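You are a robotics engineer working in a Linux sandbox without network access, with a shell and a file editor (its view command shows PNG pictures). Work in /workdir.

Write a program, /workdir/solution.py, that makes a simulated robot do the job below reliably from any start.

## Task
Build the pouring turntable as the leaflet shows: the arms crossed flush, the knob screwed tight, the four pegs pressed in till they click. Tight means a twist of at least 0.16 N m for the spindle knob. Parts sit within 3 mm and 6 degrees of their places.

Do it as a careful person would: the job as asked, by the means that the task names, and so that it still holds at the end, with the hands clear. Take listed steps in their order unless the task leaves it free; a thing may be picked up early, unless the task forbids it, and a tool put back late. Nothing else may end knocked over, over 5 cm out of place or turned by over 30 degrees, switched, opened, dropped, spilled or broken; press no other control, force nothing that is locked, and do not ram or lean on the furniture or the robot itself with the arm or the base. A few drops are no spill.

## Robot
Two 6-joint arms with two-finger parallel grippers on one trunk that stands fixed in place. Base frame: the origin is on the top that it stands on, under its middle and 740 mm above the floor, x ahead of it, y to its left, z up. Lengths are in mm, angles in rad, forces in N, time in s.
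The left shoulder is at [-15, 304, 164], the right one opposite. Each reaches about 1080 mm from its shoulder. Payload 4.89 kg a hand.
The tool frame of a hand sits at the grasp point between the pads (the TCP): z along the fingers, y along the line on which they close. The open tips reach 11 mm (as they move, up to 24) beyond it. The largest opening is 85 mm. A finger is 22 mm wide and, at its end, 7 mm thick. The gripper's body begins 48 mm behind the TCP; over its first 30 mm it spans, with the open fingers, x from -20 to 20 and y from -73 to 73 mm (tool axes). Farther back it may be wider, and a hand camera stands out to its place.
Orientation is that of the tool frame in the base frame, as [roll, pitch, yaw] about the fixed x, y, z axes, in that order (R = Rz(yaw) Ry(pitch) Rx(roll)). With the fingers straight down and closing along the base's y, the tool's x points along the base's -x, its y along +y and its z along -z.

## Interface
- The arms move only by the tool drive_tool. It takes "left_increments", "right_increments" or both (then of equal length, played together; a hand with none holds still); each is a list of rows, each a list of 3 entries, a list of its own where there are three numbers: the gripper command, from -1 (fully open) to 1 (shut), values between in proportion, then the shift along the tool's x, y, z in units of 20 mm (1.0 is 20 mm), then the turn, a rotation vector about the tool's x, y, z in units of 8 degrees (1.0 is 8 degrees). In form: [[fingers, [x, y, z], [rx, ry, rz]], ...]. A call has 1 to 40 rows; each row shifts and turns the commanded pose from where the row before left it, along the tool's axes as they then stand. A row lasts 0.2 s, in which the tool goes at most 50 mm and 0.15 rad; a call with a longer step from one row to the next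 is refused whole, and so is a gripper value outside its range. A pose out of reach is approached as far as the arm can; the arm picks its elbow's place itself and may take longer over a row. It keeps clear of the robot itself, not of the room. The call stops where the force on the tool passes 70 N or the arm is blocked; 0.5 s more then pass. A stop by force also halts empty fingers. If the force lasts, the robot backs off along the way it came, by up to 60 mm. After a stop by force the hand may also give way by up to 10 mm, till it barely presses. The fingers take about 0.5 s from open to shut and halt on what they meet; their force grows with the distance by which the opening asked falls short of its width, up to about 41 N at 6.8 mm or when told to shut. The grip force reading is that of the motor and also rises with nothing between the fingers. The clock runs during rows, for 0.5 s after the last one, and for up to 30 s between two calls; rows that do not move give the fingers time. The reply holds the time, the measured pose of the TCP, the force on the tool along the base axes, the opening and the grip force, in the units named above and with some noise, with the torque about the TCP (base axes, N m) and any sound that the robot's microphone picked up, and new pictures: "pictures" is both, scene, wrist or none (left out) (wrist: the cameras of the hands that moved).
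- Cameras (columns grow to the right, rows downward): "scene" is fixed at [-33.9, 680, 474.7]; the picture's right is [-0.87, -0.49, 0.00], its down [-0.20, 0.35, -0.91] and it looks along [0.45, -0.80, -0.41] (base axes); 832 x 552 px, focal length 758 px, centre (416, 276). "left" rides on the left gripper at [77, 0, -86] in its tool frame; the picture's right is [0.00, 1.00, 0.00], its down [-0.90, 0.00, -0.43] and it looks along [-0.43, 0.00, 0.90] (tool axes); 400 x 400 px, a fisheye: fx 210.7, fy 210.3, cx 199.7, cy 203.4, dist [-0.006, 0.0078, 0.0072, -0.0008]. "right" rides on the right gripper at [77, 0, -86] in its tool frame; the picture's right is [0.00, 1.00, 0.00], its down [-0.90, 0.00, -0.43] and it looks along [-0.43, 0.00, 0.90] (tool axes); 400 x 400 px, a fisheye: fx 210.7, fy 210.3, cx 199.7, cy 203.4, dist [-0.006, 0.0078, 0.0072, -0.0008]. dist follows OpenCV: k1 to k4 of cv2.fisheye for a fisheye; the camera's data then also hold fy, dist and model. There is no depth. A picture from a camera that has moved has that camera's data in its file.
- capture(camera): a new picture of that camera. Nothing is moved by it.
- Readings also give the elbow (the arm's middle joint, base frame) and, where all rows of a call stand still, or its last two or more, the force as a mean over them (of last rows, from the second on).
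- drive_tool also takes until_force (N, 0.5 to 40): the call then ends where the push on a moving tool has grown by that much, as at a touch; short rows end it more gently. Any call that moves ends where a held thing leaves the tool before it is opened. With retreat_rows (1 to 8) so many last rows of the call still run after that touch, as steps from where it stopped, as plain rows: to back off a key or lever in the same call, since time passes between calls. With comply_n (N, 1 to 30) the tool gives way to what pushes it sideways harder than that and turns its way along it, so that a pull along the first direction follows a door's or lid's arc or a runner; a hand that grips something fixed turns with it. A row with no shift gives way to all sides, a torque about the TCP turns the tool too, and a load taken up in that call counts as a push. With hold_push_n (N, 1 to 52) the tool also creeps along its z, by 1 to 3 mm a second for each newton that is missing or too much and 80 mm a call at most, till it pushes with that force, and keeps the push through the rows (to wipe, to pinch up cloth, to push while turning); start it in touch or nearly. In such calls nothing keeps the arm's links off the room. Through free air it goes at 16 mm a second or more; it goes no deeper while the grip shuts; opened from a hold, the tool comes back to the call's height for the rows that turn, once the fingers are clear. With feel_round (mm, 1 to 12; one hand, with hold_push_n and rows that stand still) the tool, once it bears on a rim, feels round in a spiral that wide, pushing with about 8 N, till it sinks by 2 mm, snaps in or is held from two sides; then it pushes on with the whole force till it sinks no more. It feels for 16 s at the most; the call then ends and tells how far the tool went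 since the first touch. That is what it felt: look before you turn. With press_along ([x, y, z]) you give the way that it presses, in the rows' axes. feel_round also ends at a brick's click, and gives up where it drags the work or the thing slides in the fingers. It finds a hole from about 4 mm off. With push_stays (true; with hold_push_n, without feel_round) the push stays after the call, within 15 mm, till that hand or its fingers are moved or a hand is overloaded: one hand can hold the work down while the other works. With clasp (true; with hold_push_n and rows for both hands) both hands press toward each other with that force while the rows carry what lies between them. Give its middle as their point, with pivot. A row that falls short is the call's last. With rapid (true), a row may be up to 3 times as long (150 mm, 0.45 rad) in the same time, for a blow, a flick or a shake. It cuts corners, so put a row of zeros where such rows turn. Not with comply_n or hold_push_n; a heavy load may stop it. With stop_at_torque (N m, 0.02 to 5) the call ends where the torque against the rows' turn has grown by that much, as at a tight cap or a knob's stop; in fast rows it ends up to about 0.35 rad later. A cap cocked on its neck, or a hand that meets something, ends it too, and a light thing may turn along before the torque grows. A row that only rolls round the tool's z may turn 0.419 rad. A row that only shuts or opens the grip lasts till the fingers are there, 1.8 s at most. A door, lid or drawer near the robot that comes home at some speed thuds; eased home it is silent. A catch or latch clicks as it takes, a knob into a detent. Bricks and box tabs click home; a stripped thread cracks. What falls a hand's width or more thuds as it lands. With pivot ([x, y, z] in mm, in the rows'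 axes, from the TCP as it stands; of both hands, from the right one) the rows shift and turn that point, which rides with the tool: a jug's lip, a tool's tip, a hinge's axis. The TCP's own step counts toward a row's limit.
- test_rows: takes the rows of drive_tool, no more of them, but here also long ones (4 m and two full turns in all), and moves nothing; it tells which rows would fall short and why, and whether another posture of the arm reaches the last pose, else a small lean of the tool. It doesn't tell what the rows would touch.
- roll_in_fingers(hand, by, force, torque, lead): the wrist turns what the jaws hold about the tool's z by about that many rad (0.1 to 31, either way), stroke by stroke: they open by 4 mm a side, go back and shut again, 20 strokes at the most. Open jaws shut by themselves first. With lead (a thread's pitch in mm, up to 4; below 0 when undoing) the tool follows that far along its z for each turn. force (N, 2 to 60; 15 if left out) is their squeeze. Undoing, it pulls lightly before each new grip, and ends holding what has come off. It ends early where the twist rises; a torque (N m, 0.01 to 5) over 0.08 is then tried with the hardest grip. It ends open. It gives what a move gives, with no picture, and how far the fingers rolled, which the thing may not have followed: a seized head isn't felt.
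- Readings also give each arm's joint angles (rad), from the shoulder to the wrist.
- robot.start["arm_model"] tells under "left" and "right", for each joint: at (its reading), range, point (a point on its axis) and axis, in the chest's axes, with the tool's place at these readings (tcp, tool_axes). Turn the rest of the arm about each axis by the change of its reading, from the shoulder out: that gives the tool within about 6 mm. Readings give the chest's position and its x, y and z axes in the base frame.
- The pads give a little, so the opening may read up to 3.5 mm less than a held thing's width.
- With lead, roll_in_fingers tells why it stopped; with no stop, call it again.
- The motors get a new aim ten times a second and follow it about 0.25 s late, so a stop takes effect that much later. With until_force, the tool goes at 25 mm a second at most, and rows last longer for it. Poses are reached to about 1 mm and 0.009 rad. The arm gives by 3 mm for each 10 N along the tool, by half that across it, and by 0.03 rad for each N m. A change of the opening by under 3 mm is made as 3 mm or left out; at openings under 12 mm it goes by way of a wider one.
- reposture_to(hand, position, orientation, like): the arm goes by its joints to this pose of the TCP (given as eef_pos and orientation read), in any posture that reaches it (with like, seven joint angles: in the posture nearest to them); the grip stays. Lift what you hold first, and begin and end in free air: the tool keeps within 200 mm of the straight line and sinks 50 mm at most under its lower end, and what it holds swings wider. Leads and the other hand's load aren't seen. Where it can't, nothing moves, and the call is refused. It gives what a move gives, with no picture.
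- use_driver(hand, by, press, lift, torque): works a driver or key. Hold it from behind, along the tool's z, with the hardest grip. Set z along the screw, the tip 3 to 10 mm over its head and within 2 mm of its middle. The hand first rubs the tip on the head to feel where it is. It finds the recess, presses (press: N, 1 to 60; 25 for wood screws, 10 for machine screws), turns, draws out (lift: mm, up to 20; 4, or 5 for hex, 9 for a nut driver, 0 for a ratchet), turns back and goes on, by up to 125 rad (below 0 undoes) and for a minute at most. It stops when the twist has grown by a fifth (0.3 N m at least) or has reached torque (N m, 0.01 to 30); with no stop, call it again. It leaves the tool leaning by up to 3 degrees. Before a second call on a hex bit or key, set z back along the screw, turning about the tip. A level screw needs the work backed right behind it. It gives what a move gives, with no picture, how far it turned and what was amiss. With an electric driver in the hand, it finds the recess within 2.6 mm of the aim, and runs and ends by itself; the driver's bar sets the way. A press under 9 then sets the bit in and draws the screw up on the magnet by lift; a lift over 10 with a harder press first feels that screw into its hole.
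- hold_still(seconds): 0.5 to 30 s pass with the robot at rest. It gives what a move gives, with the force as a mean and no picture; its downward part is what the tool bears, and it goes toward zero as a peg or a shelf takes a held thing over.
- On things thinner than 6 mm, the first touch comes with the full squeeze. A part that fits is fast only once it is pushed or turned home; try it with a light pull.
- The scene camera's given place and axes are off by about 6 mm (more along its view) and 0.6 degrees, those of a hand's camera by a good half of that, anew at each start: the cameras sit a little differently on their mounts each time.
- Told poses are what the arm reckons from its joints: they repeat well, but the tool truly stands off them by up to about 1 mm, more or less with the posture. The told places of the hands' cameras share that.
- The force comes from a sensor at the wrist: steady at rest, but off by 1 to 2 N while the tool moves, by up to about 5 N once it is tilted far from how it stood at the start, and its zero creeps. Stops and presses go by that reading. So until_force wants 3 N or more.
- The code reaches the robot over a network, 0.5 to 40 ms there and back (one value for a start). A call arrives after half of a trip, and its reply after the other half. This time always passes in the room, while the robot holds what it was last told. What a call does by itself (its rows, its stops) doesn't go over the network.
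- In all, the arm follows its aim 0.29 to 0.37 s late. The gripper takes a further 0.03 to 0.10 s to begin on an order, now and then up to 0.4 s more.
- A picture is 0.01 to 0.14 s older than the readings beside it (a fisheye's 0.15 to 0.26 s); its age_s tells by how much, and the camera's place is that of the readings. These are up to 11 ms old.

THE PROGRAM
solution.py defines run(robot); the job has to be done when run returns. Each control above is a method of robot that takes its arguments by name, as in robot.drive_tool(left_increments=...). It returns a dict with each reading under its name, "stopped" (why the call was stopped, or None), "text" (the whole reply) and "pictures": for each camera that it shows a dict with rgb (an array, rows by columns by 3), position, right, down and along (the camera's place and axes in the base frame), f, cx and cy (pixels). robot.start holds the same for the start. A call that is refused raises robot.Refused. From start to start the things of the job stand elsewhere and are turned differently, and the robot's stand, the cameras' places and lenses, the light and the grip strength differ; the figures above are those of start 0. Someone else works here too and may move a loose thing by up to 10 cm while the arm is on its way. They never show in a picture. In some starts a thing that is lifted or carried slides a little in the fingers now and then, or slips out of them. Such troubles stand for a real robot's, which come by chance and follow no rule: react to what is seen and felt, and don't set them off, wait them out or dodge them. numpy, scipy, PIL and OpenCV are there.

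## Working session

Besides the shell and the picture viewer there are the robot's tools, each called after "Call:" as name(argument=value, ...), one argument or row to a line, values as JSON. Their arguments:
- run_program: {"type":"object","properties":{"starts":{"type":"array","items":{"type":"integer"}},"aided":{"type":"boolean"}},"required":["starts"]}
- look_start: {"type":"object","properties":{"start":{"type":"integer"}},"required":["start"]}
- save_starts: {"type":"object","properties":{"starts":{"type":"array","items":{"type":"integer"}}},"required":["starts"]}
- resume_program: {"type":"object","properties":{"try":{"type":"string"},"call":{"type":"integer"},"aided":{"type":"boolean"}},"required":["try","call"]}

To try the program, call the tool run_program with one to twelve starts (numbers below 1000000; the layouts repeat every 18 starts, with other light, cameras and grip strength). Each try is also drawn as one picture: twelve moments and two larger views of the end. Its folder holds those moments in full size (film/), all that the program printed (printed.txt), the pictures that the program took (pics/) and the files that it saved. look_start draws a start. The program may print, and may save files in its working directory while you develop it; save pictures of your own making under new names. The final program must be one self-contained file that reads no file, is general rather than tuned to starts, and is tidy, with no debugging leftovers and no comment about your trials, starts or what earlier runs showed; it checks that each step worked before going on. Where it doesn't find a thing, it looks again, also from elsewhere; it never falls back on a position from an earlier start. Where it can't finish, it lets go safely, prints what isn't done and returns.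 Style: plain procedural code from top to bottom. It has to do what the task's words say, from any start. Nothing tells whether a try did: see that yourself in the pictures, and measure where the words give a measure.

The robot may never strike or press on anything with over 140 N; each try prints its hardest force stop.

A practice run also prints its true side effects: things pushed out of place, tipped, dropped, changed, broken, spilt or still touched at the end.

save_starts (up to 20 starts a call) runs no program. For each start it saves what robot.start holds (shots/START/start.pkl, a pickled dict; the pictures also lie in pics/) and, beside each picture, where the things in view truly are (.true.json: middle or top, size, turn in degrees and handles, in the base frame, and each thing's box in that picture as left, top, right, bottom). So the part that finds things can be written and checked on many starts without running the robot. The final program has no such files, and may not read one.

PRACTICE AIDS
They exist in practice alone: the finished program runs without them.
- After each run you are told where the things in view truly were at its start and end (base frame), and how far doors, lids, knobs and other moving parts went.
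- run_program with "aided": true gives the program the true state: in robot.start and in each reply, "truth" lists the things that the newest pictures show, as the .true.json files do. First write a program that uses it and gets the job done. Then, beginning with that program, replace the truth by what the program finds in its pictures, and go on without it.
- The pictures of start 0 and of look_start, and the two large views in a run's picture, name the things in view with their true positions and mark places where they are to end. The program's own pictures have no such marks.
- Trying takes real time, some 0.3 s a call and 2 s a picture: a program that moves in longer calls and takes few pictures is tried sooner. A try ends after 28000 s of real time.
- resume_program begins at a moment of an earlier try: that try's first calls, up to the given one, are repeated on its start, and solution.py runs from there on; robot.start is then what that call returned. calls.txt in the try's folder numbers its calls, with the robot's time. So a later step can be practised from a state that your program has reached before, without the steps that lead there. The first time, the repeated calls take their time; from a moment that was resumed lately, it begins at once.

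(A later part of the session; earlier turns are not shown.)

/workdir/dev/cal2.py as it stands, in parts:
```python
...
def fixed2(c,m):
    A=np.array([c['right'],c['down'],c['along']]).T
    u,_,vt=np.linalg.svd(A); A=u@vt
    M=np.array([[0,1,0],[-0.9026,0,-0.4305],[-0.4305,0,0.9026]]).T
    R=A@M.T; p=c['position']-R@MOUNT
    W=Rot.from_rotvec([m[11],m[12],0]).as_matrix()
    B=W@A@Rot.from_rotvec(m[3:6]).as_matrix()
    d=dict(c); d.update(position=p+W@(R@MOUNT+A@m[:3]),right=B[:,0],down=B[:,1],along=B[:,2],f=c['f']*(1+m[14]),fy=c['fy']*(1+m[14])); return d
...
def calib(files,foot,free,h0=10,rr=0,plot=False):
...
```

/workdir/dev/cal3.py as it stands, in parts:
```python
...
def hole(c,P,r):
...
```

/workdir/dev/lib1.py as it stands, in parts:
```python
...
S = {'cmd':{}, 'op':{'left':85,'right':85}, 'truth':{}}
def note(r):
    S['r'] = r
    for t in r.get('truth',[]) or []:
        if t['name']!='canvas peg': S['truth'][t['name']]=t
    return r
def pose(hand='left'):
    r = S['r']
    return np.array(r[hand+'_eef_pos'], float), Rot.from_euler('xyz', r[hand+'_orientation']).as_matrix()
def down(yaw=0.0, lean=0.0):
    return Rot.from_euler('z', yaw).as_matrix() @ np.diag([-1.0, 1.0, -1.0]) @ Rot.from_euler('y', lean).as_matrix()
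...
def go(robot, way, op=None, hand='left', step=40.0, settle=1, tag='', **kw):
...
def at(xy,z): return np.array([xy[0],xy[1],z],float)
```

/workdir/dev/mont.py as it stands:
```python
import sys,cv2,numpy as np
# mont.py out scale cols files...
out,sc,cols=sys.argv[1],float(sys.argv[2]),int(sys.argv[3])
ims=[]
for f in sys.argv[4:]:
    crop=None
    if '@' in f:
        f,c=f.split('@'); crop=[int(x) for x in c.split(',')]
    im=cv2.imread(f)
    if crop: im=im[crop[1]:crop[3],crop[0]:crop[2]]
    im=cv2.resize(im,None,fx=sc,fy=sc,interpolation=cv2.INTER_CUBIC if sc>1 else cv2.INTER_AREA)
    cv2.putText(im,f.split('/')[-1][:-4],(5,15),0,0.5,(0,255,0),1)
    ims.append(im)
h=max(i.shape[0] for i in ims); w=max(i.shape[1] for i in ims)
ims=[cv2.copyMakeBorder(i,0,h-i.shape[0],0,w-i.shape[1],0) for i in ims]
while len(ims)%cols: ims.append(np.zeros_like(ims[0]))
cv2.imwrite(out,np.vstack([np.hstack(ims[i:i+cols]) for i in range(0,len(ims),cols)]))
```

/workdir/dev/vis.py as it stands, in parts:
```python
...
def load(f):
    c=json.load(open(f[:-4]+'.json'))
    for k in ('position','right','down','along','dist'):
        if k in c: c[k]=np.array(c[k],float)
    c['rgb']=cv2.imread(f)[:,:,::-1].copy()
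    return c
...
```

View /tmp/m.png

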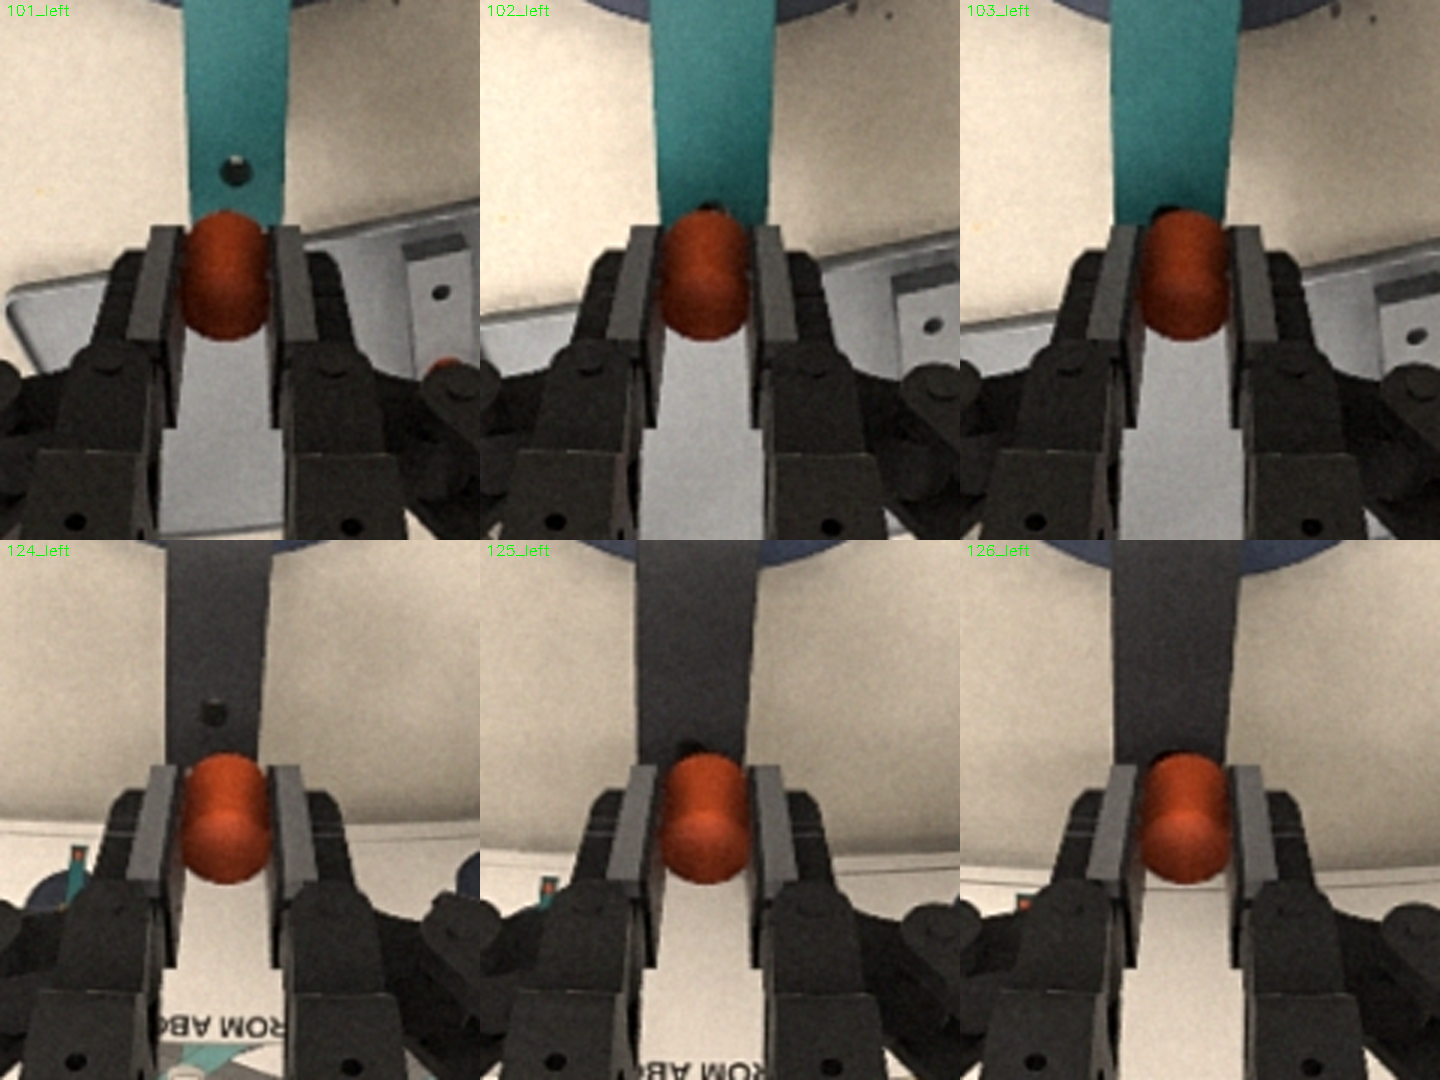

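View /tmp/m2.png

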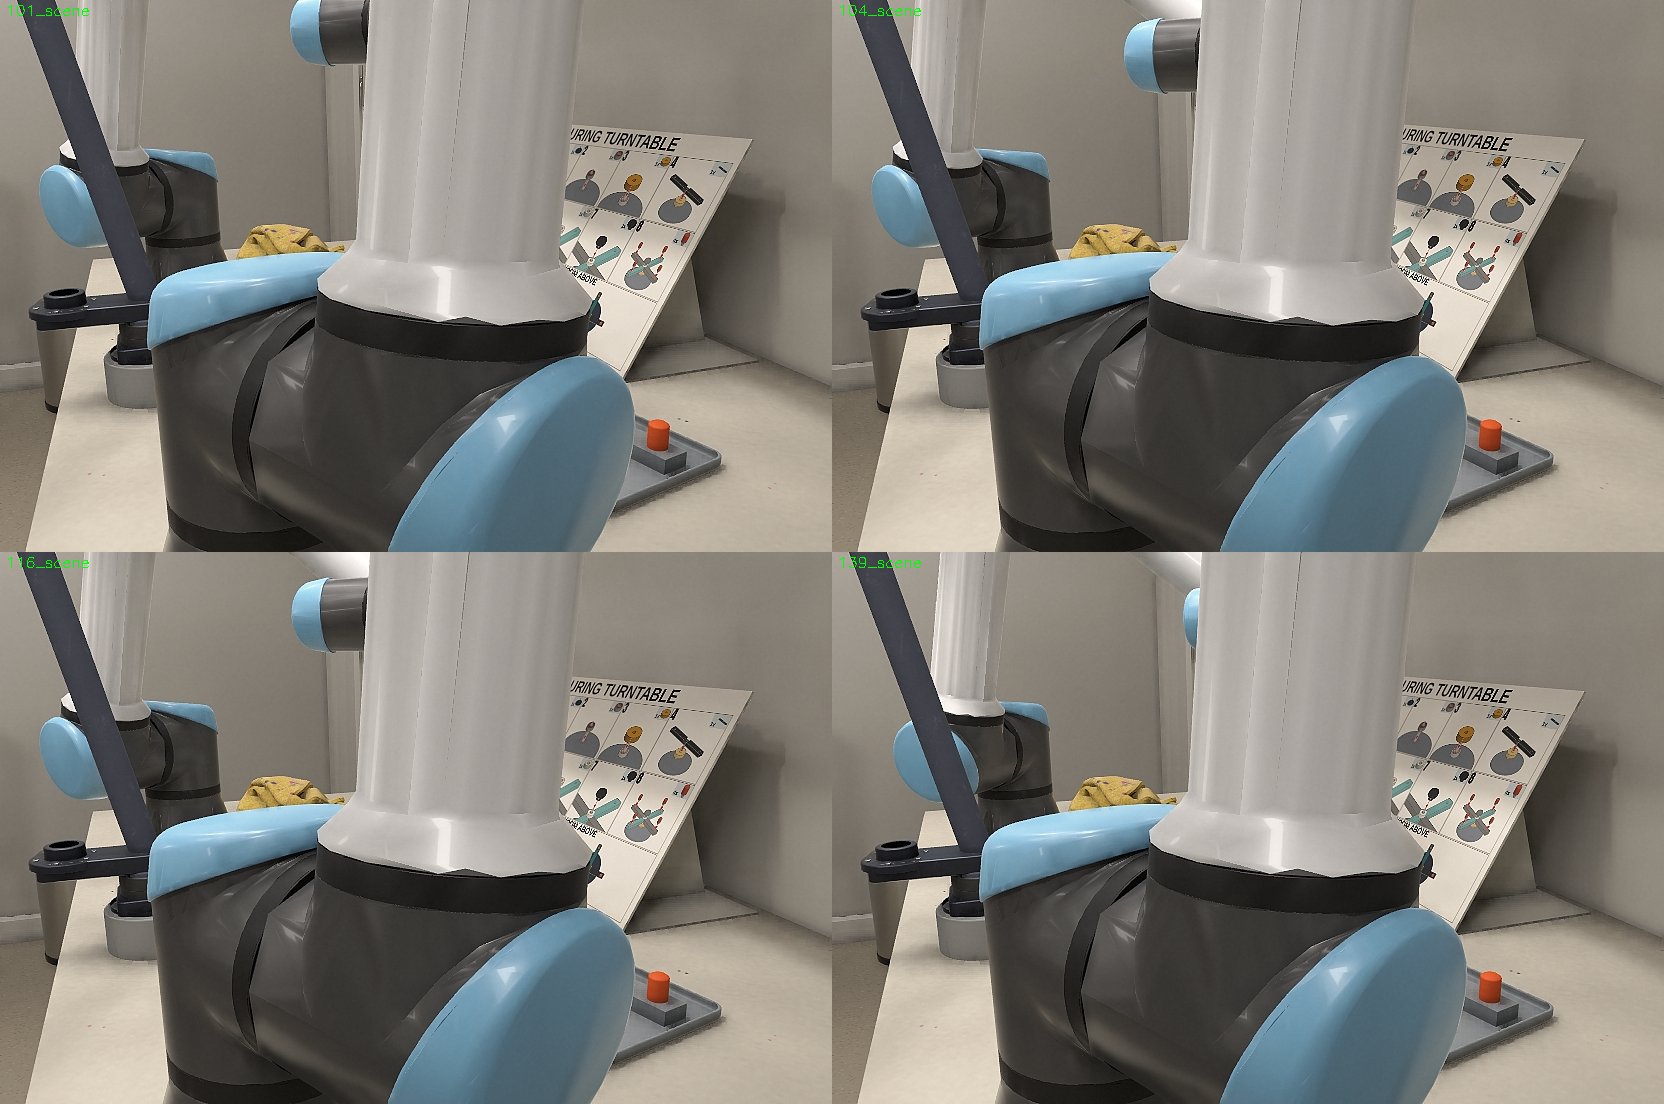

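```bash
cd /workdir; cat > /tmp/a.py <<'E'
import pickle,cv2,numpy as np
rows=[]
for k in (0,1,4,10,12,17):
    L=pickle.load(open(f'runs/009_start{k}/log.pkl','rb'))
    if k==0: print([l['tag'] for l in L], L[0]['pic'].keys())
    rows.append(np.hstack([L[i]['pic']['rgb'][:,:,::-1] for i in (0,10,18,22)]))
cv2.imwrite('/tmp/m.png',np.vstack(rows[:3])); cv2.imwrite('/tmp/m2.png',np.vstack(rows[3:]))
E
python3 /tmp/a.py
```

```text
['over', 'foot', 'foot', 'foot', 'foot', 'foot', 'foot', 'foot', 'foot', 'foot', 'arms', 'arms', 'arms', 'arms', 'arms', 'arms', 'arms', 'arms', 'parts', 'ball bearing', 'hub disc', 'nylon collar', 'spindle knob'] dict_keys(['position', 'right', 'down', 'along', 'f', 'cx', 'cy', 'fy', 'dist', 'model', 'age_s', 'rgb'])
```

View /tmp/m.png

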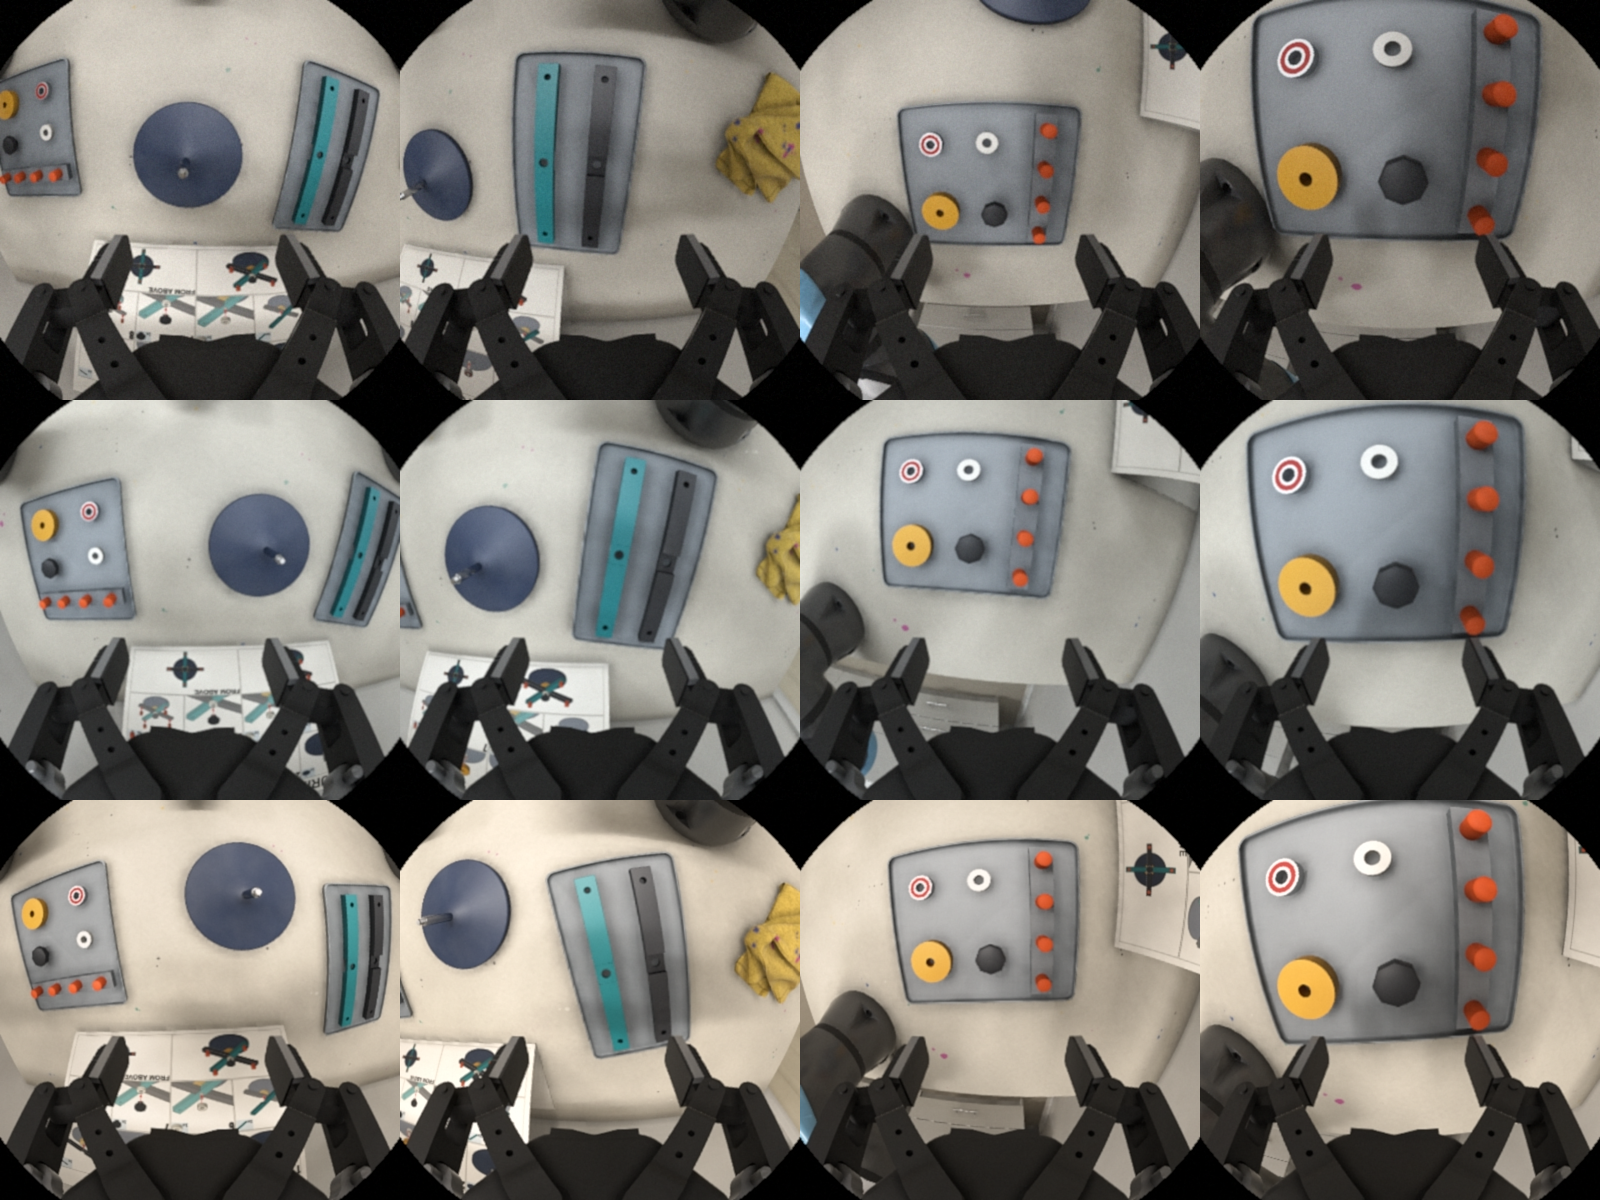

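View /tmp/m2.png

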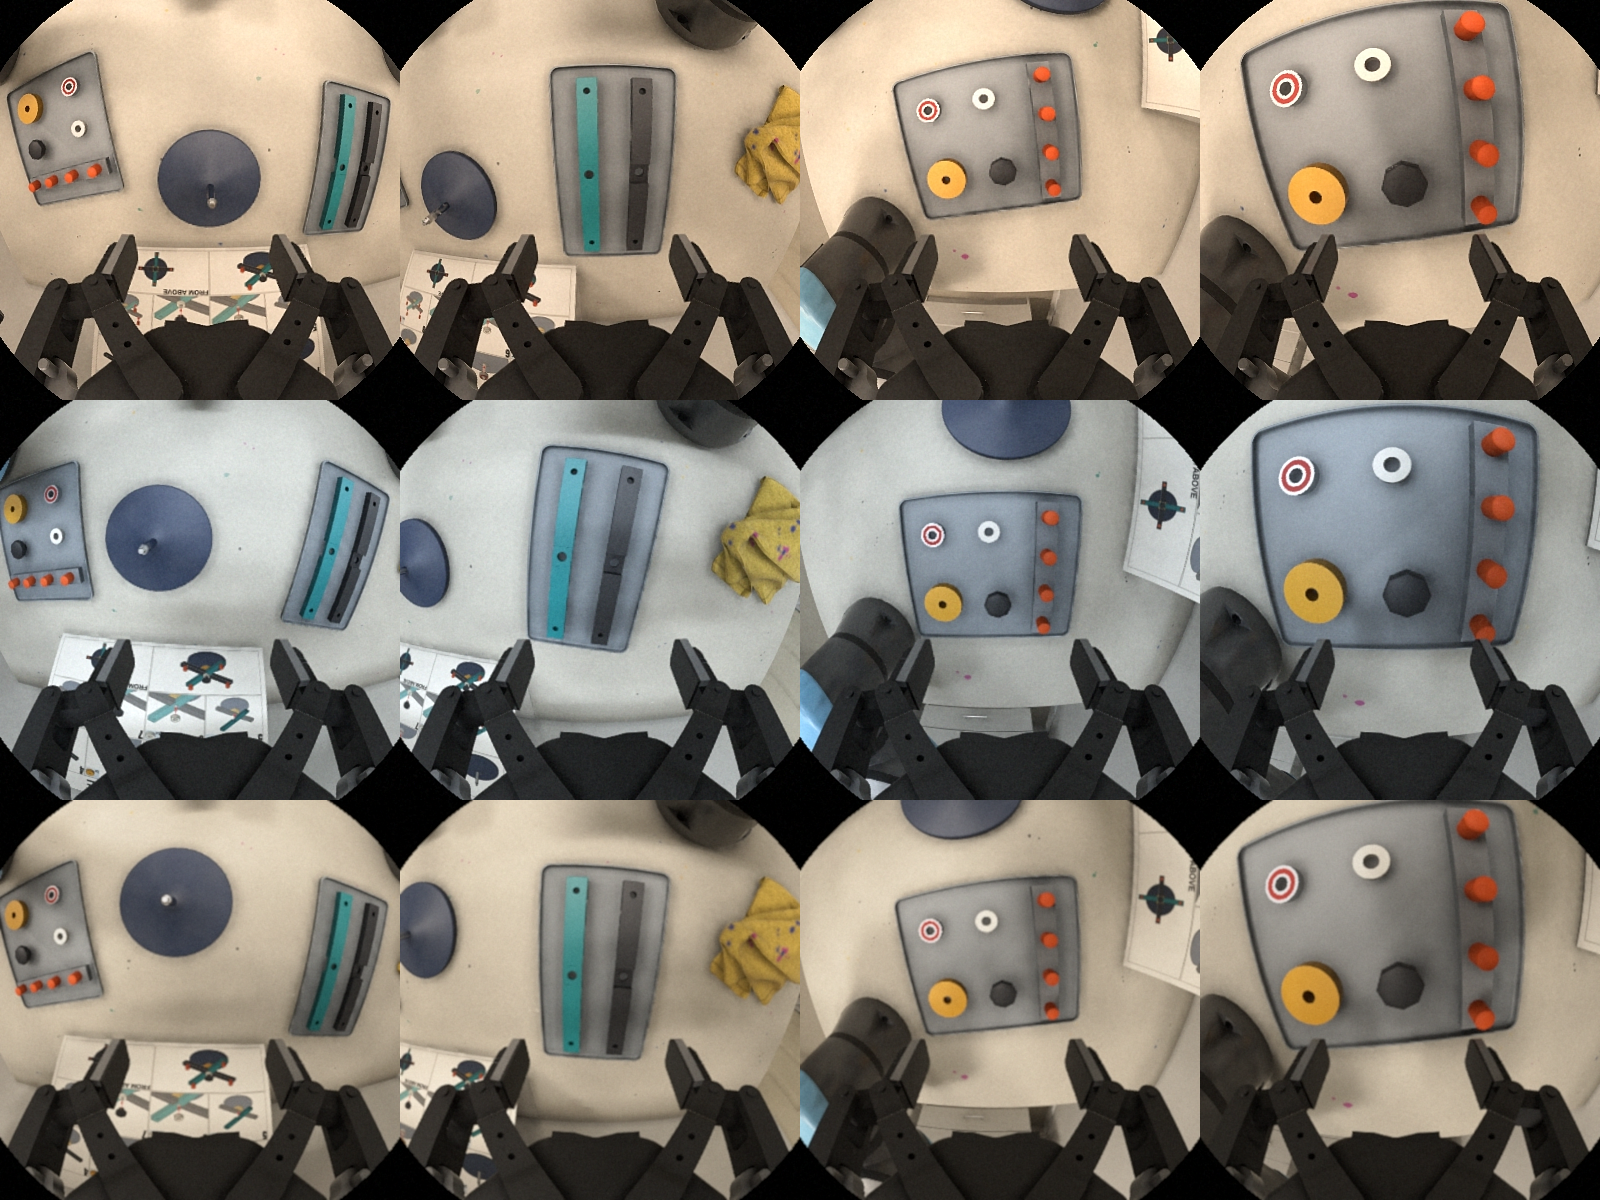

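```bash
cd /workdir; python3 dev/cal2.py 2>&1 | head -8
cat > /tmp/a.py <<'E'
import sys; sys.path.insert(0,'dev')
from cal3 import *
F=[f'runs/006_start6/pics/{i:03d}_left.png' for i in (4,5,6,8,9,11,12)]
x=calib(F,(284,13),list(range(10))+[11,12],h0=10,rr=2); print(list(np.round(x,5)))
for n,P in (('101',(284,-98,78)),('124',(396,13,78)),('100',(373,-188,18)),('123',(384,-237,18))):
    c=load(f'runs/008_start6/pics/{n}_left.png'); c=fixed2(c,x)
    h=hole(c,np.array(P,float),4.2); print(n,h)
E
python3 /tmp/a.py;  P=runs/008_start6/pics; python3 dev/mont.py /tmp/m.png 3 3 $P/098_left.png@120,150,280,330 $P/099_left.png@120,150,280,330 $P/100_left.png@120,150,280,330 $P/121_left.png@120,150,280,330 $P/122_left.png@120,150,280,330 $P/123_left.png@120,150,280,330
```

```text
[ 1.55 -1.13  0.94] [-0.565  0.318 -0.177] [284.56  12.2   10.    85.     0.  ] [-0.106  0.284] [0. 0.] ['0.12', '0.09', '0.09', '0.15', '0.17', '0.16', '0.09']
[ 1.39 -1.5   2.28] [-0.586  0.351 -0.166] [284.51  12.45  10.    84.45   0.  ] [-0.026  0.296] [0. 0.] ['0.11', '0.09', '0.13', '0.17', '0.10', '0.09', '0.08']
[ 1.54 -1.27  0.78] [-0.705  0.314 -0.165] [284.64  12.6   10.    84.6    0.  ] [0.023 0.25 ] [5.4142 0.    ] ['0.10', '0.09', '0.12', '0.12', '0.08', '0.10', '0.07']
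[ 1.56 -0.96  0.15] [-0.675  0.313 -0.171] [284.64  12.44  10.    85.    -0.18] [-0.028  0.254] [6.3251 0.    ] ['0.11', '0.09', '0.13', '0.12', '0.10', '0.12', '0.07']
[ 1.68 -0.91 -0.84] [-0.716  0.285 -0.172] [284.73  12.54  10.    85.     0.  ] [0.009 0.219] [7.1326 0.0013] ['0.14', '0.10', '0.09', '0.11', '0.11', '0.15', '0.08']
[ 1.66 -1.46 -0.88] [-0.715  0.284 -0.159] [284.75  12.95  10.    84.49  -0.06] [0.146 0.204] [4.9567 0.0092] ['0.09', '0.11', '0.10', '0.11', '0.09', '0.10', '0.07']
[ 1.63 -1.74  1.05] [-0.808  0.294 -0.16 ] [284.73  12.92  10.    83.91   0.51] [0.135 0.214] [4.8542 0.    ] ['0.09', '0.10', '0.09', '0.11', '0.09', '0.10', '0.07']
[-0.05 -0.15 -0.11 -0.07 -0.05  0.12  0.07  0.03  0.16  0.05  0.    0.03 -0.05 -0.22 -0.19 -0.17 -0.16 -0.09 -0.01 -0.06]
[ 1.47 -6.81 13.22] [-0.621  0.34  -0.184] [284.5   12.5   -2.62  84.46   0.  ] [-0.008  0.28 ] [2. 0.] ['0.11', '0.08', '0.13', '0.15', '0.10', '0.09', '0.07']
[np.float64(1.46988), np.float64(-6.80713), np.float64(13.22407), np.float64(-0.01083), np.float64(0.00593), np.float64(-0.00322), np.float64(284.49996), np.float64(12.49965), np.float64(-2.61563), np.float64(84.46356), np.float64(0.0), np.float64(-0.00014), np.float64(0.00489), np.float64(2.0), np.float64(0.0)]
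101 (array([198.23688499, 207.07232254]), np.float64(3.9552606753492223))
124 None
100 (array([196.66587565, 216.93375768]), np.float64(3.8797822748537345))
123 (array([195.65757448, 217.99662703]), np.float64(3.8805448576776875))
```

View /tmp/m.png

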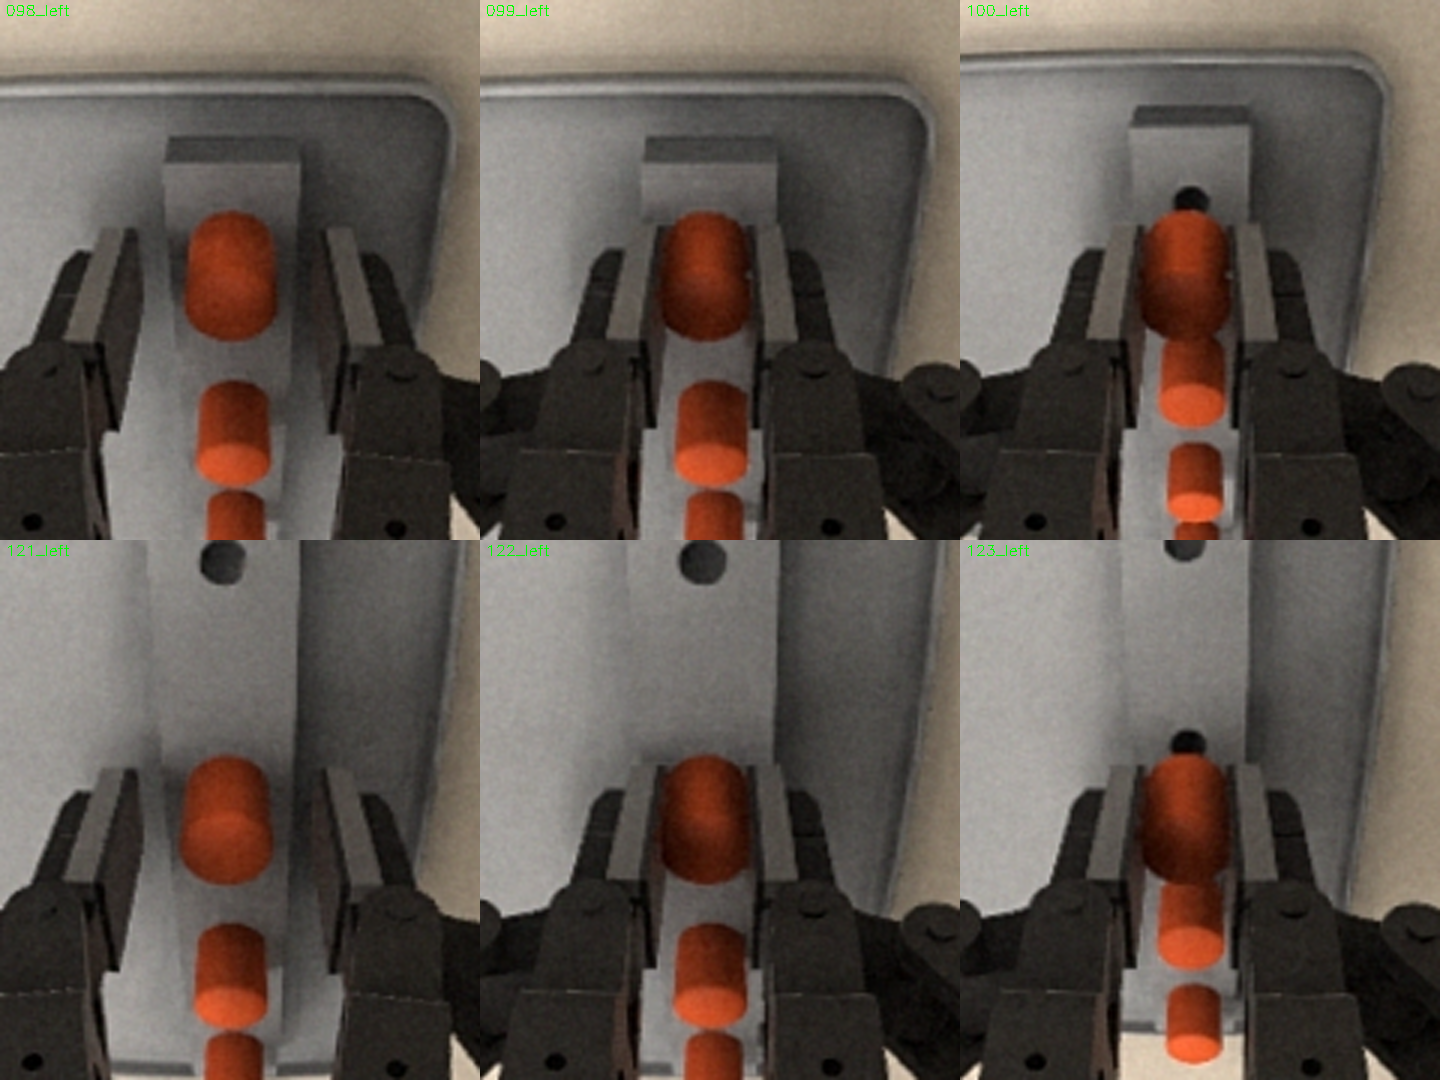

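```bash
cd /workdir; cat > dev/v0.py <<'E'
from scipy.optimize import least_squares
from scipy.ndimage import map_coordinates, gaussian_filter1d
def proj(c,P):
    d=np.asarray(P,float)-c['position']
    x,y,z=d@c['right'],d@c['down'],d@c['along']
    r=np.hypot(x,y)+1e-9; t=np.arctan2(r,z); k=c['dist']
    td=t*(1+k[0]*t**2+k[1]*t**4+k[2]*t**6+k[3]*t**8)
    return np.stack([c['cx']+c['f']*td*x/r,c['cy']+c['fy']*td*y/r],-1)
def plane(c,o,u,v,hw,hh,res):
    a=np.arange(-hw,hw+1e-6,res); b=np.arange(-hh,hh+1e-6,res)
    P=np.array(o,float)+a[None,:,None]*np.array(u,float)+b[:,None,None]*np.array(v,float)
    uv=proj(c,P).astype(np.float32)
    return cv2.remap(c['rgb'],uv[...,0],uv[...,1],cv2.INTER_CUBIC)
def fixed(c,m):
    A=np.array([c['right'],c['down'],c['along']]).T
    u,_,vt=np.linalg.svd(A); A=u@vt
    B=A@Rot.from_rotvec(m[3:6]).as_matrix()
    d=dict(c); d.update(position=np.array(c['position'])+A@m[:3],right=B[:,0],down=B[:,1],along=B[:,2]); return d
def circle(x,y,z,r,n=120):
    a=np.arange(n)*2*np.pi/n
    return np.stack([x+r*np.cos(a),y+r*np.sin(a),z+0*a],-1),np.stack([np.cos(a),np.sin(a),0*a],-1)
def edges(c,P,N,reach):
    u=proj(c,P); t=proj(c,P+np.cross(N,[0,0,1.])*0.1)-u; n=np.stack([t[:,1],-t[:,0]],-1); n/=np.linalg.norm(n,axis=1)[:,None]
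    n*=np.sign(((proj(c,P+N*0.1)-u)*n).sum(1))[:,None]
    s=np.arange(-reach-3,reach+3.01,0.25)
    g=c['rgb'].astype(float).mean(2)
    q=u[:,None]+s[None,:,None]*n[:,None]
    v=map_coordinates(g,[q[...,1],q[...,0]],order=3,mode='nearest')
    d=gaussian_filter1d(v,3,axis=1,order=1)*4
    k=12+d[:,12:-12].argmax(1); i=np.arange(len(u))
    a,b,e=d[i,k-1],d[i,k],d[i,k+1]
    off=s[k]+0.25*np.clip(0.5*(a-e)/(a-2*b+e-1e-9),-1,1)
    return u+off[:,None]*n,n,b
def hole(c,P,r):
    im=plane(c,P,[1,0,0],[0,1,0],16,16,0.5).astype(float).mean(2)
    yy,xx=np.mgrid[-16:17,-16:17]*0.5; d=np.hypot(xx,yy)
    k=((d>r)&(d<r+3.5))*1.; k/=k.sum(); i=(d<r)*1.; k-=i/i.sum()
    s=cv2.filter2D(np.log(im+8),-1,k)[16:-16,16:-16]; j=np.unravel_index(s.argmax(),s.shape)
    x=np.array([P[0]+j[1]*.5-8,P[1]+j[0]*.5-8,r])
    for it in range(2):
        m,n,ok=edges(c,*circle(x[0],x[1],P[2],x[2],32),1.5)
        f=lambda x:((proj(c,circle(x[0],x[1],P[2],x[2],32)[0])-m)*n).sum(1)
        o=least_squares(f,x,loss='cauchy',f_scale=0.3); x=o.x
    return x,round(s.max(),2),round(np.median(abs(o.fun)),2)
E
cat > dev/e7.py <<'E'
M=np.array([1.45,-1.4,1.8,*np.radians([-0.62,0.34,-0.17])])
LOG=open('log.txt','w')
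def log(*a): print(*a,file=LOG,flush=True)
def show(tag,r,hand='left'):
    extra=[l[:90] for l in r['text'].split('\n') if not l.startswith(('left_','right_','chest','clock','left joints','right joints'))]
    log(tag, r[hand+'_eef_pos'], r[hand+'_orientation'], 'F', r[hand+'_force'], 'T', r[hand+'_torque'], 'gap', r[hand+'_finger_gap'], 't', r['clock'], extra or '')
def rel(robot,way,**kw):
    S['cmd']['left']=None
    return go(robot,way,**kw)
def tr(robot):
    r=robot.capture(camera='left'); log('   ',[(t['name'],t['centre'],t['yaw'],t['tilt'],t['foot_top_z']) for t in r['truth'] if t['name'] in ('spindle foot','teal arm') or (t['name']=='canvas peg' and t['centre'][2]>40)])
def see(P,r=4.0):
    x,s,e=hole(fixed(S['r']['pictures']['left'],M),np.array(P,float),r)
    p,R=pose(); h=np.array([x[0],x[1],P[2]]); t=R.T@(h-p)
    log('  hole',np.round(x,2),s,e,'in tool',np.round(t,2)); return h,t
def run(robot):
    note(robot.start); S['op']['left']=50
    pegs=[(373,-188),(384,-237),(395,-285),(407,-334)]
    f=np.array([284.5,12.5,0])
    trials={0:[(1.5,0),(-1.5,0),(0.8,0),(-0.8,0),(0,0.8),(0,0)],1:[(0,0)]}
    ang0=0
    for k,(c,ang) in enumerate(zip(pegs[:2],[-90,0])):
        R=down(-np.pi/2+0.22)
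        go(robot,[(at(pose()[0],170),None),(at(c,170),R),(at(c,85),R)],op=36,pictures='wrist')
        rel(robot,[(at(c,47),R)],step=15,pictures='wrist')
        rel(robot,[],op=0,settle=4,pictures='wrist',tag='shut')
        p0=pose()[0]
        rel(robot,[(p0+[0,0,20],None)],step=5)
        for z in (22,14,0):
            rel(robot,[(p0+[0,0,33+z],None)],step=10,settle=2,pictures='wrist')
            _,t0=see(at(p0,18))
        a=np.radians(ang)+ang0
        h=at(f+112*np.array([np.cos(a),np.sin(a),0]),78)
        R2=down(a)
        rel(robot,[(at(c,170),R),(at(h,170),R2),(at(h,150),R2)])
        for off in trials[k]:
            rel(robot,[(at(h,140),R2)],settle=2,pictures='wrist',tag=f'hover {off}')
            h,t=see(h); ang0=np.arctan2(h[1]-f[1],h[0]-f[0])-np.radians(ang)
            aim=h-R2@np.array([t0[0]+off[0],t0[1]+off[1],0]); log('  aim',np.round(aim,2))
            for z in (130,124,121.5,119.7): rel(robot,[(at(aim,z),R2)],step=5,settle=1,pictures='wrist' if z==119.7 else 'none')
            r=rel(robot,[(at(aim,113),R2)],step=2,until_force=3,settle=0,pictures='wrist',tag='down')
            tr(robot)
            if off!=(0,0): rel(robot,[(at(pose()[0],125),None)],step=5)
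        for i in range(14):
            r=rel(robot,[(pose()[0]-[0,0,1.5],None)],settle=2,tag='press')
            if i%3==2: tr(robot)
            if r['left_force'][2]>32 or 'click' in r['text']: break
        tr(robot)
        rel(robot,[],op=36,settle=3,tag='open',pictures='wrist')
        rel(robot,[(at(pose()[0],170),None)],pictures='wrist')
        tr(robot)
E
cat dev/lib1.py dev/v0.py dev/e7.py > solution.py
```

```text
(no output)
```

Call:
resume_program(
  try="007_start6",
  call=69,
  aided=true,
)

```text
start 6: the program ran to its end; ended at 449 s after 114 calls; force stops 0; side effects: none; picture: runs/010_start6/film.png
truly, at the start (base frame, mm): spindle foot middle [284.0, 13.0, 49.0], turned -23.0 degrees; ball bearing middle [231.0, -241.0, 10.0], turned 103.0 degrees; hub disc middle [259.0, -337.0, 12.0], turned 103.0 degrees; nylon collar middle [304.0, -224.0, 9.0], turned 103.0 degrees; black arm middle [274.0, 274.0, 12.0], turned -178.0 degrees; teal arm middle [277.0, 205.0, 12.0], turned -178.0 degrees; spindle knob middle [336.0, -319.0, 17.0], turned 103.0 degrees; canvas peg middle [373.0, -188.0, 24.0], turned 103.0 degrees; canvas peg middle [384.0, -237.0, 24.0], turned 103.0 degrees; canvas peg middle [395.0, -285.0, 24.0], turned 103.0 degrees; canvas peg middle [407.0, -334.0, 24.0], turned 103.0 degrees; turntable leaflet middle [586.0, 46.0, 133.0], turned -90.0 degrees; turntable parts tray middle [317.0, -278.0, 9.0], turned -77.0 degrees; turntable arms tray middle [275.0, 239.0, 6.0], turned -88.0 degrees
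truly, at the end (base frame, mm): spindle foot middle [284.0, 14.0, 49.0], turned -23.0 degrees; hub disc middle [284.0, 14.0, 54.0], turned 102.0 degrees; black arm middle [284.0, 14.0, 70.0], turned 171.0 degrees; teal arm middle [284.0, 14.0, 70.0], turned 81.0 degrees; spindle knob middle [284.0, 14.0, 101.0], turned 155.0 degrees; canvas peg middle [295.0, -96.0, 9.0], turned -22.0 degrees; canvas peg middle [472.0, -19.0, 9.0], turned -96.0 degrees; canvas peg middle [395.0, -285.0, 24.0], turned 103.0 degrees; canvas peg middle [407.0, -334.0, 24.0], turned 103.0 degrees; turntable leaflet middle [586.0, 46.0, 133.0], turned -90.0 degrees; turntable arms tray middle [275.0, 240.0, 6.0], turned -88.0 degrees; turntable parts tray middle [317.0, -278.0, 9.0], turned -77.0 degrees
```

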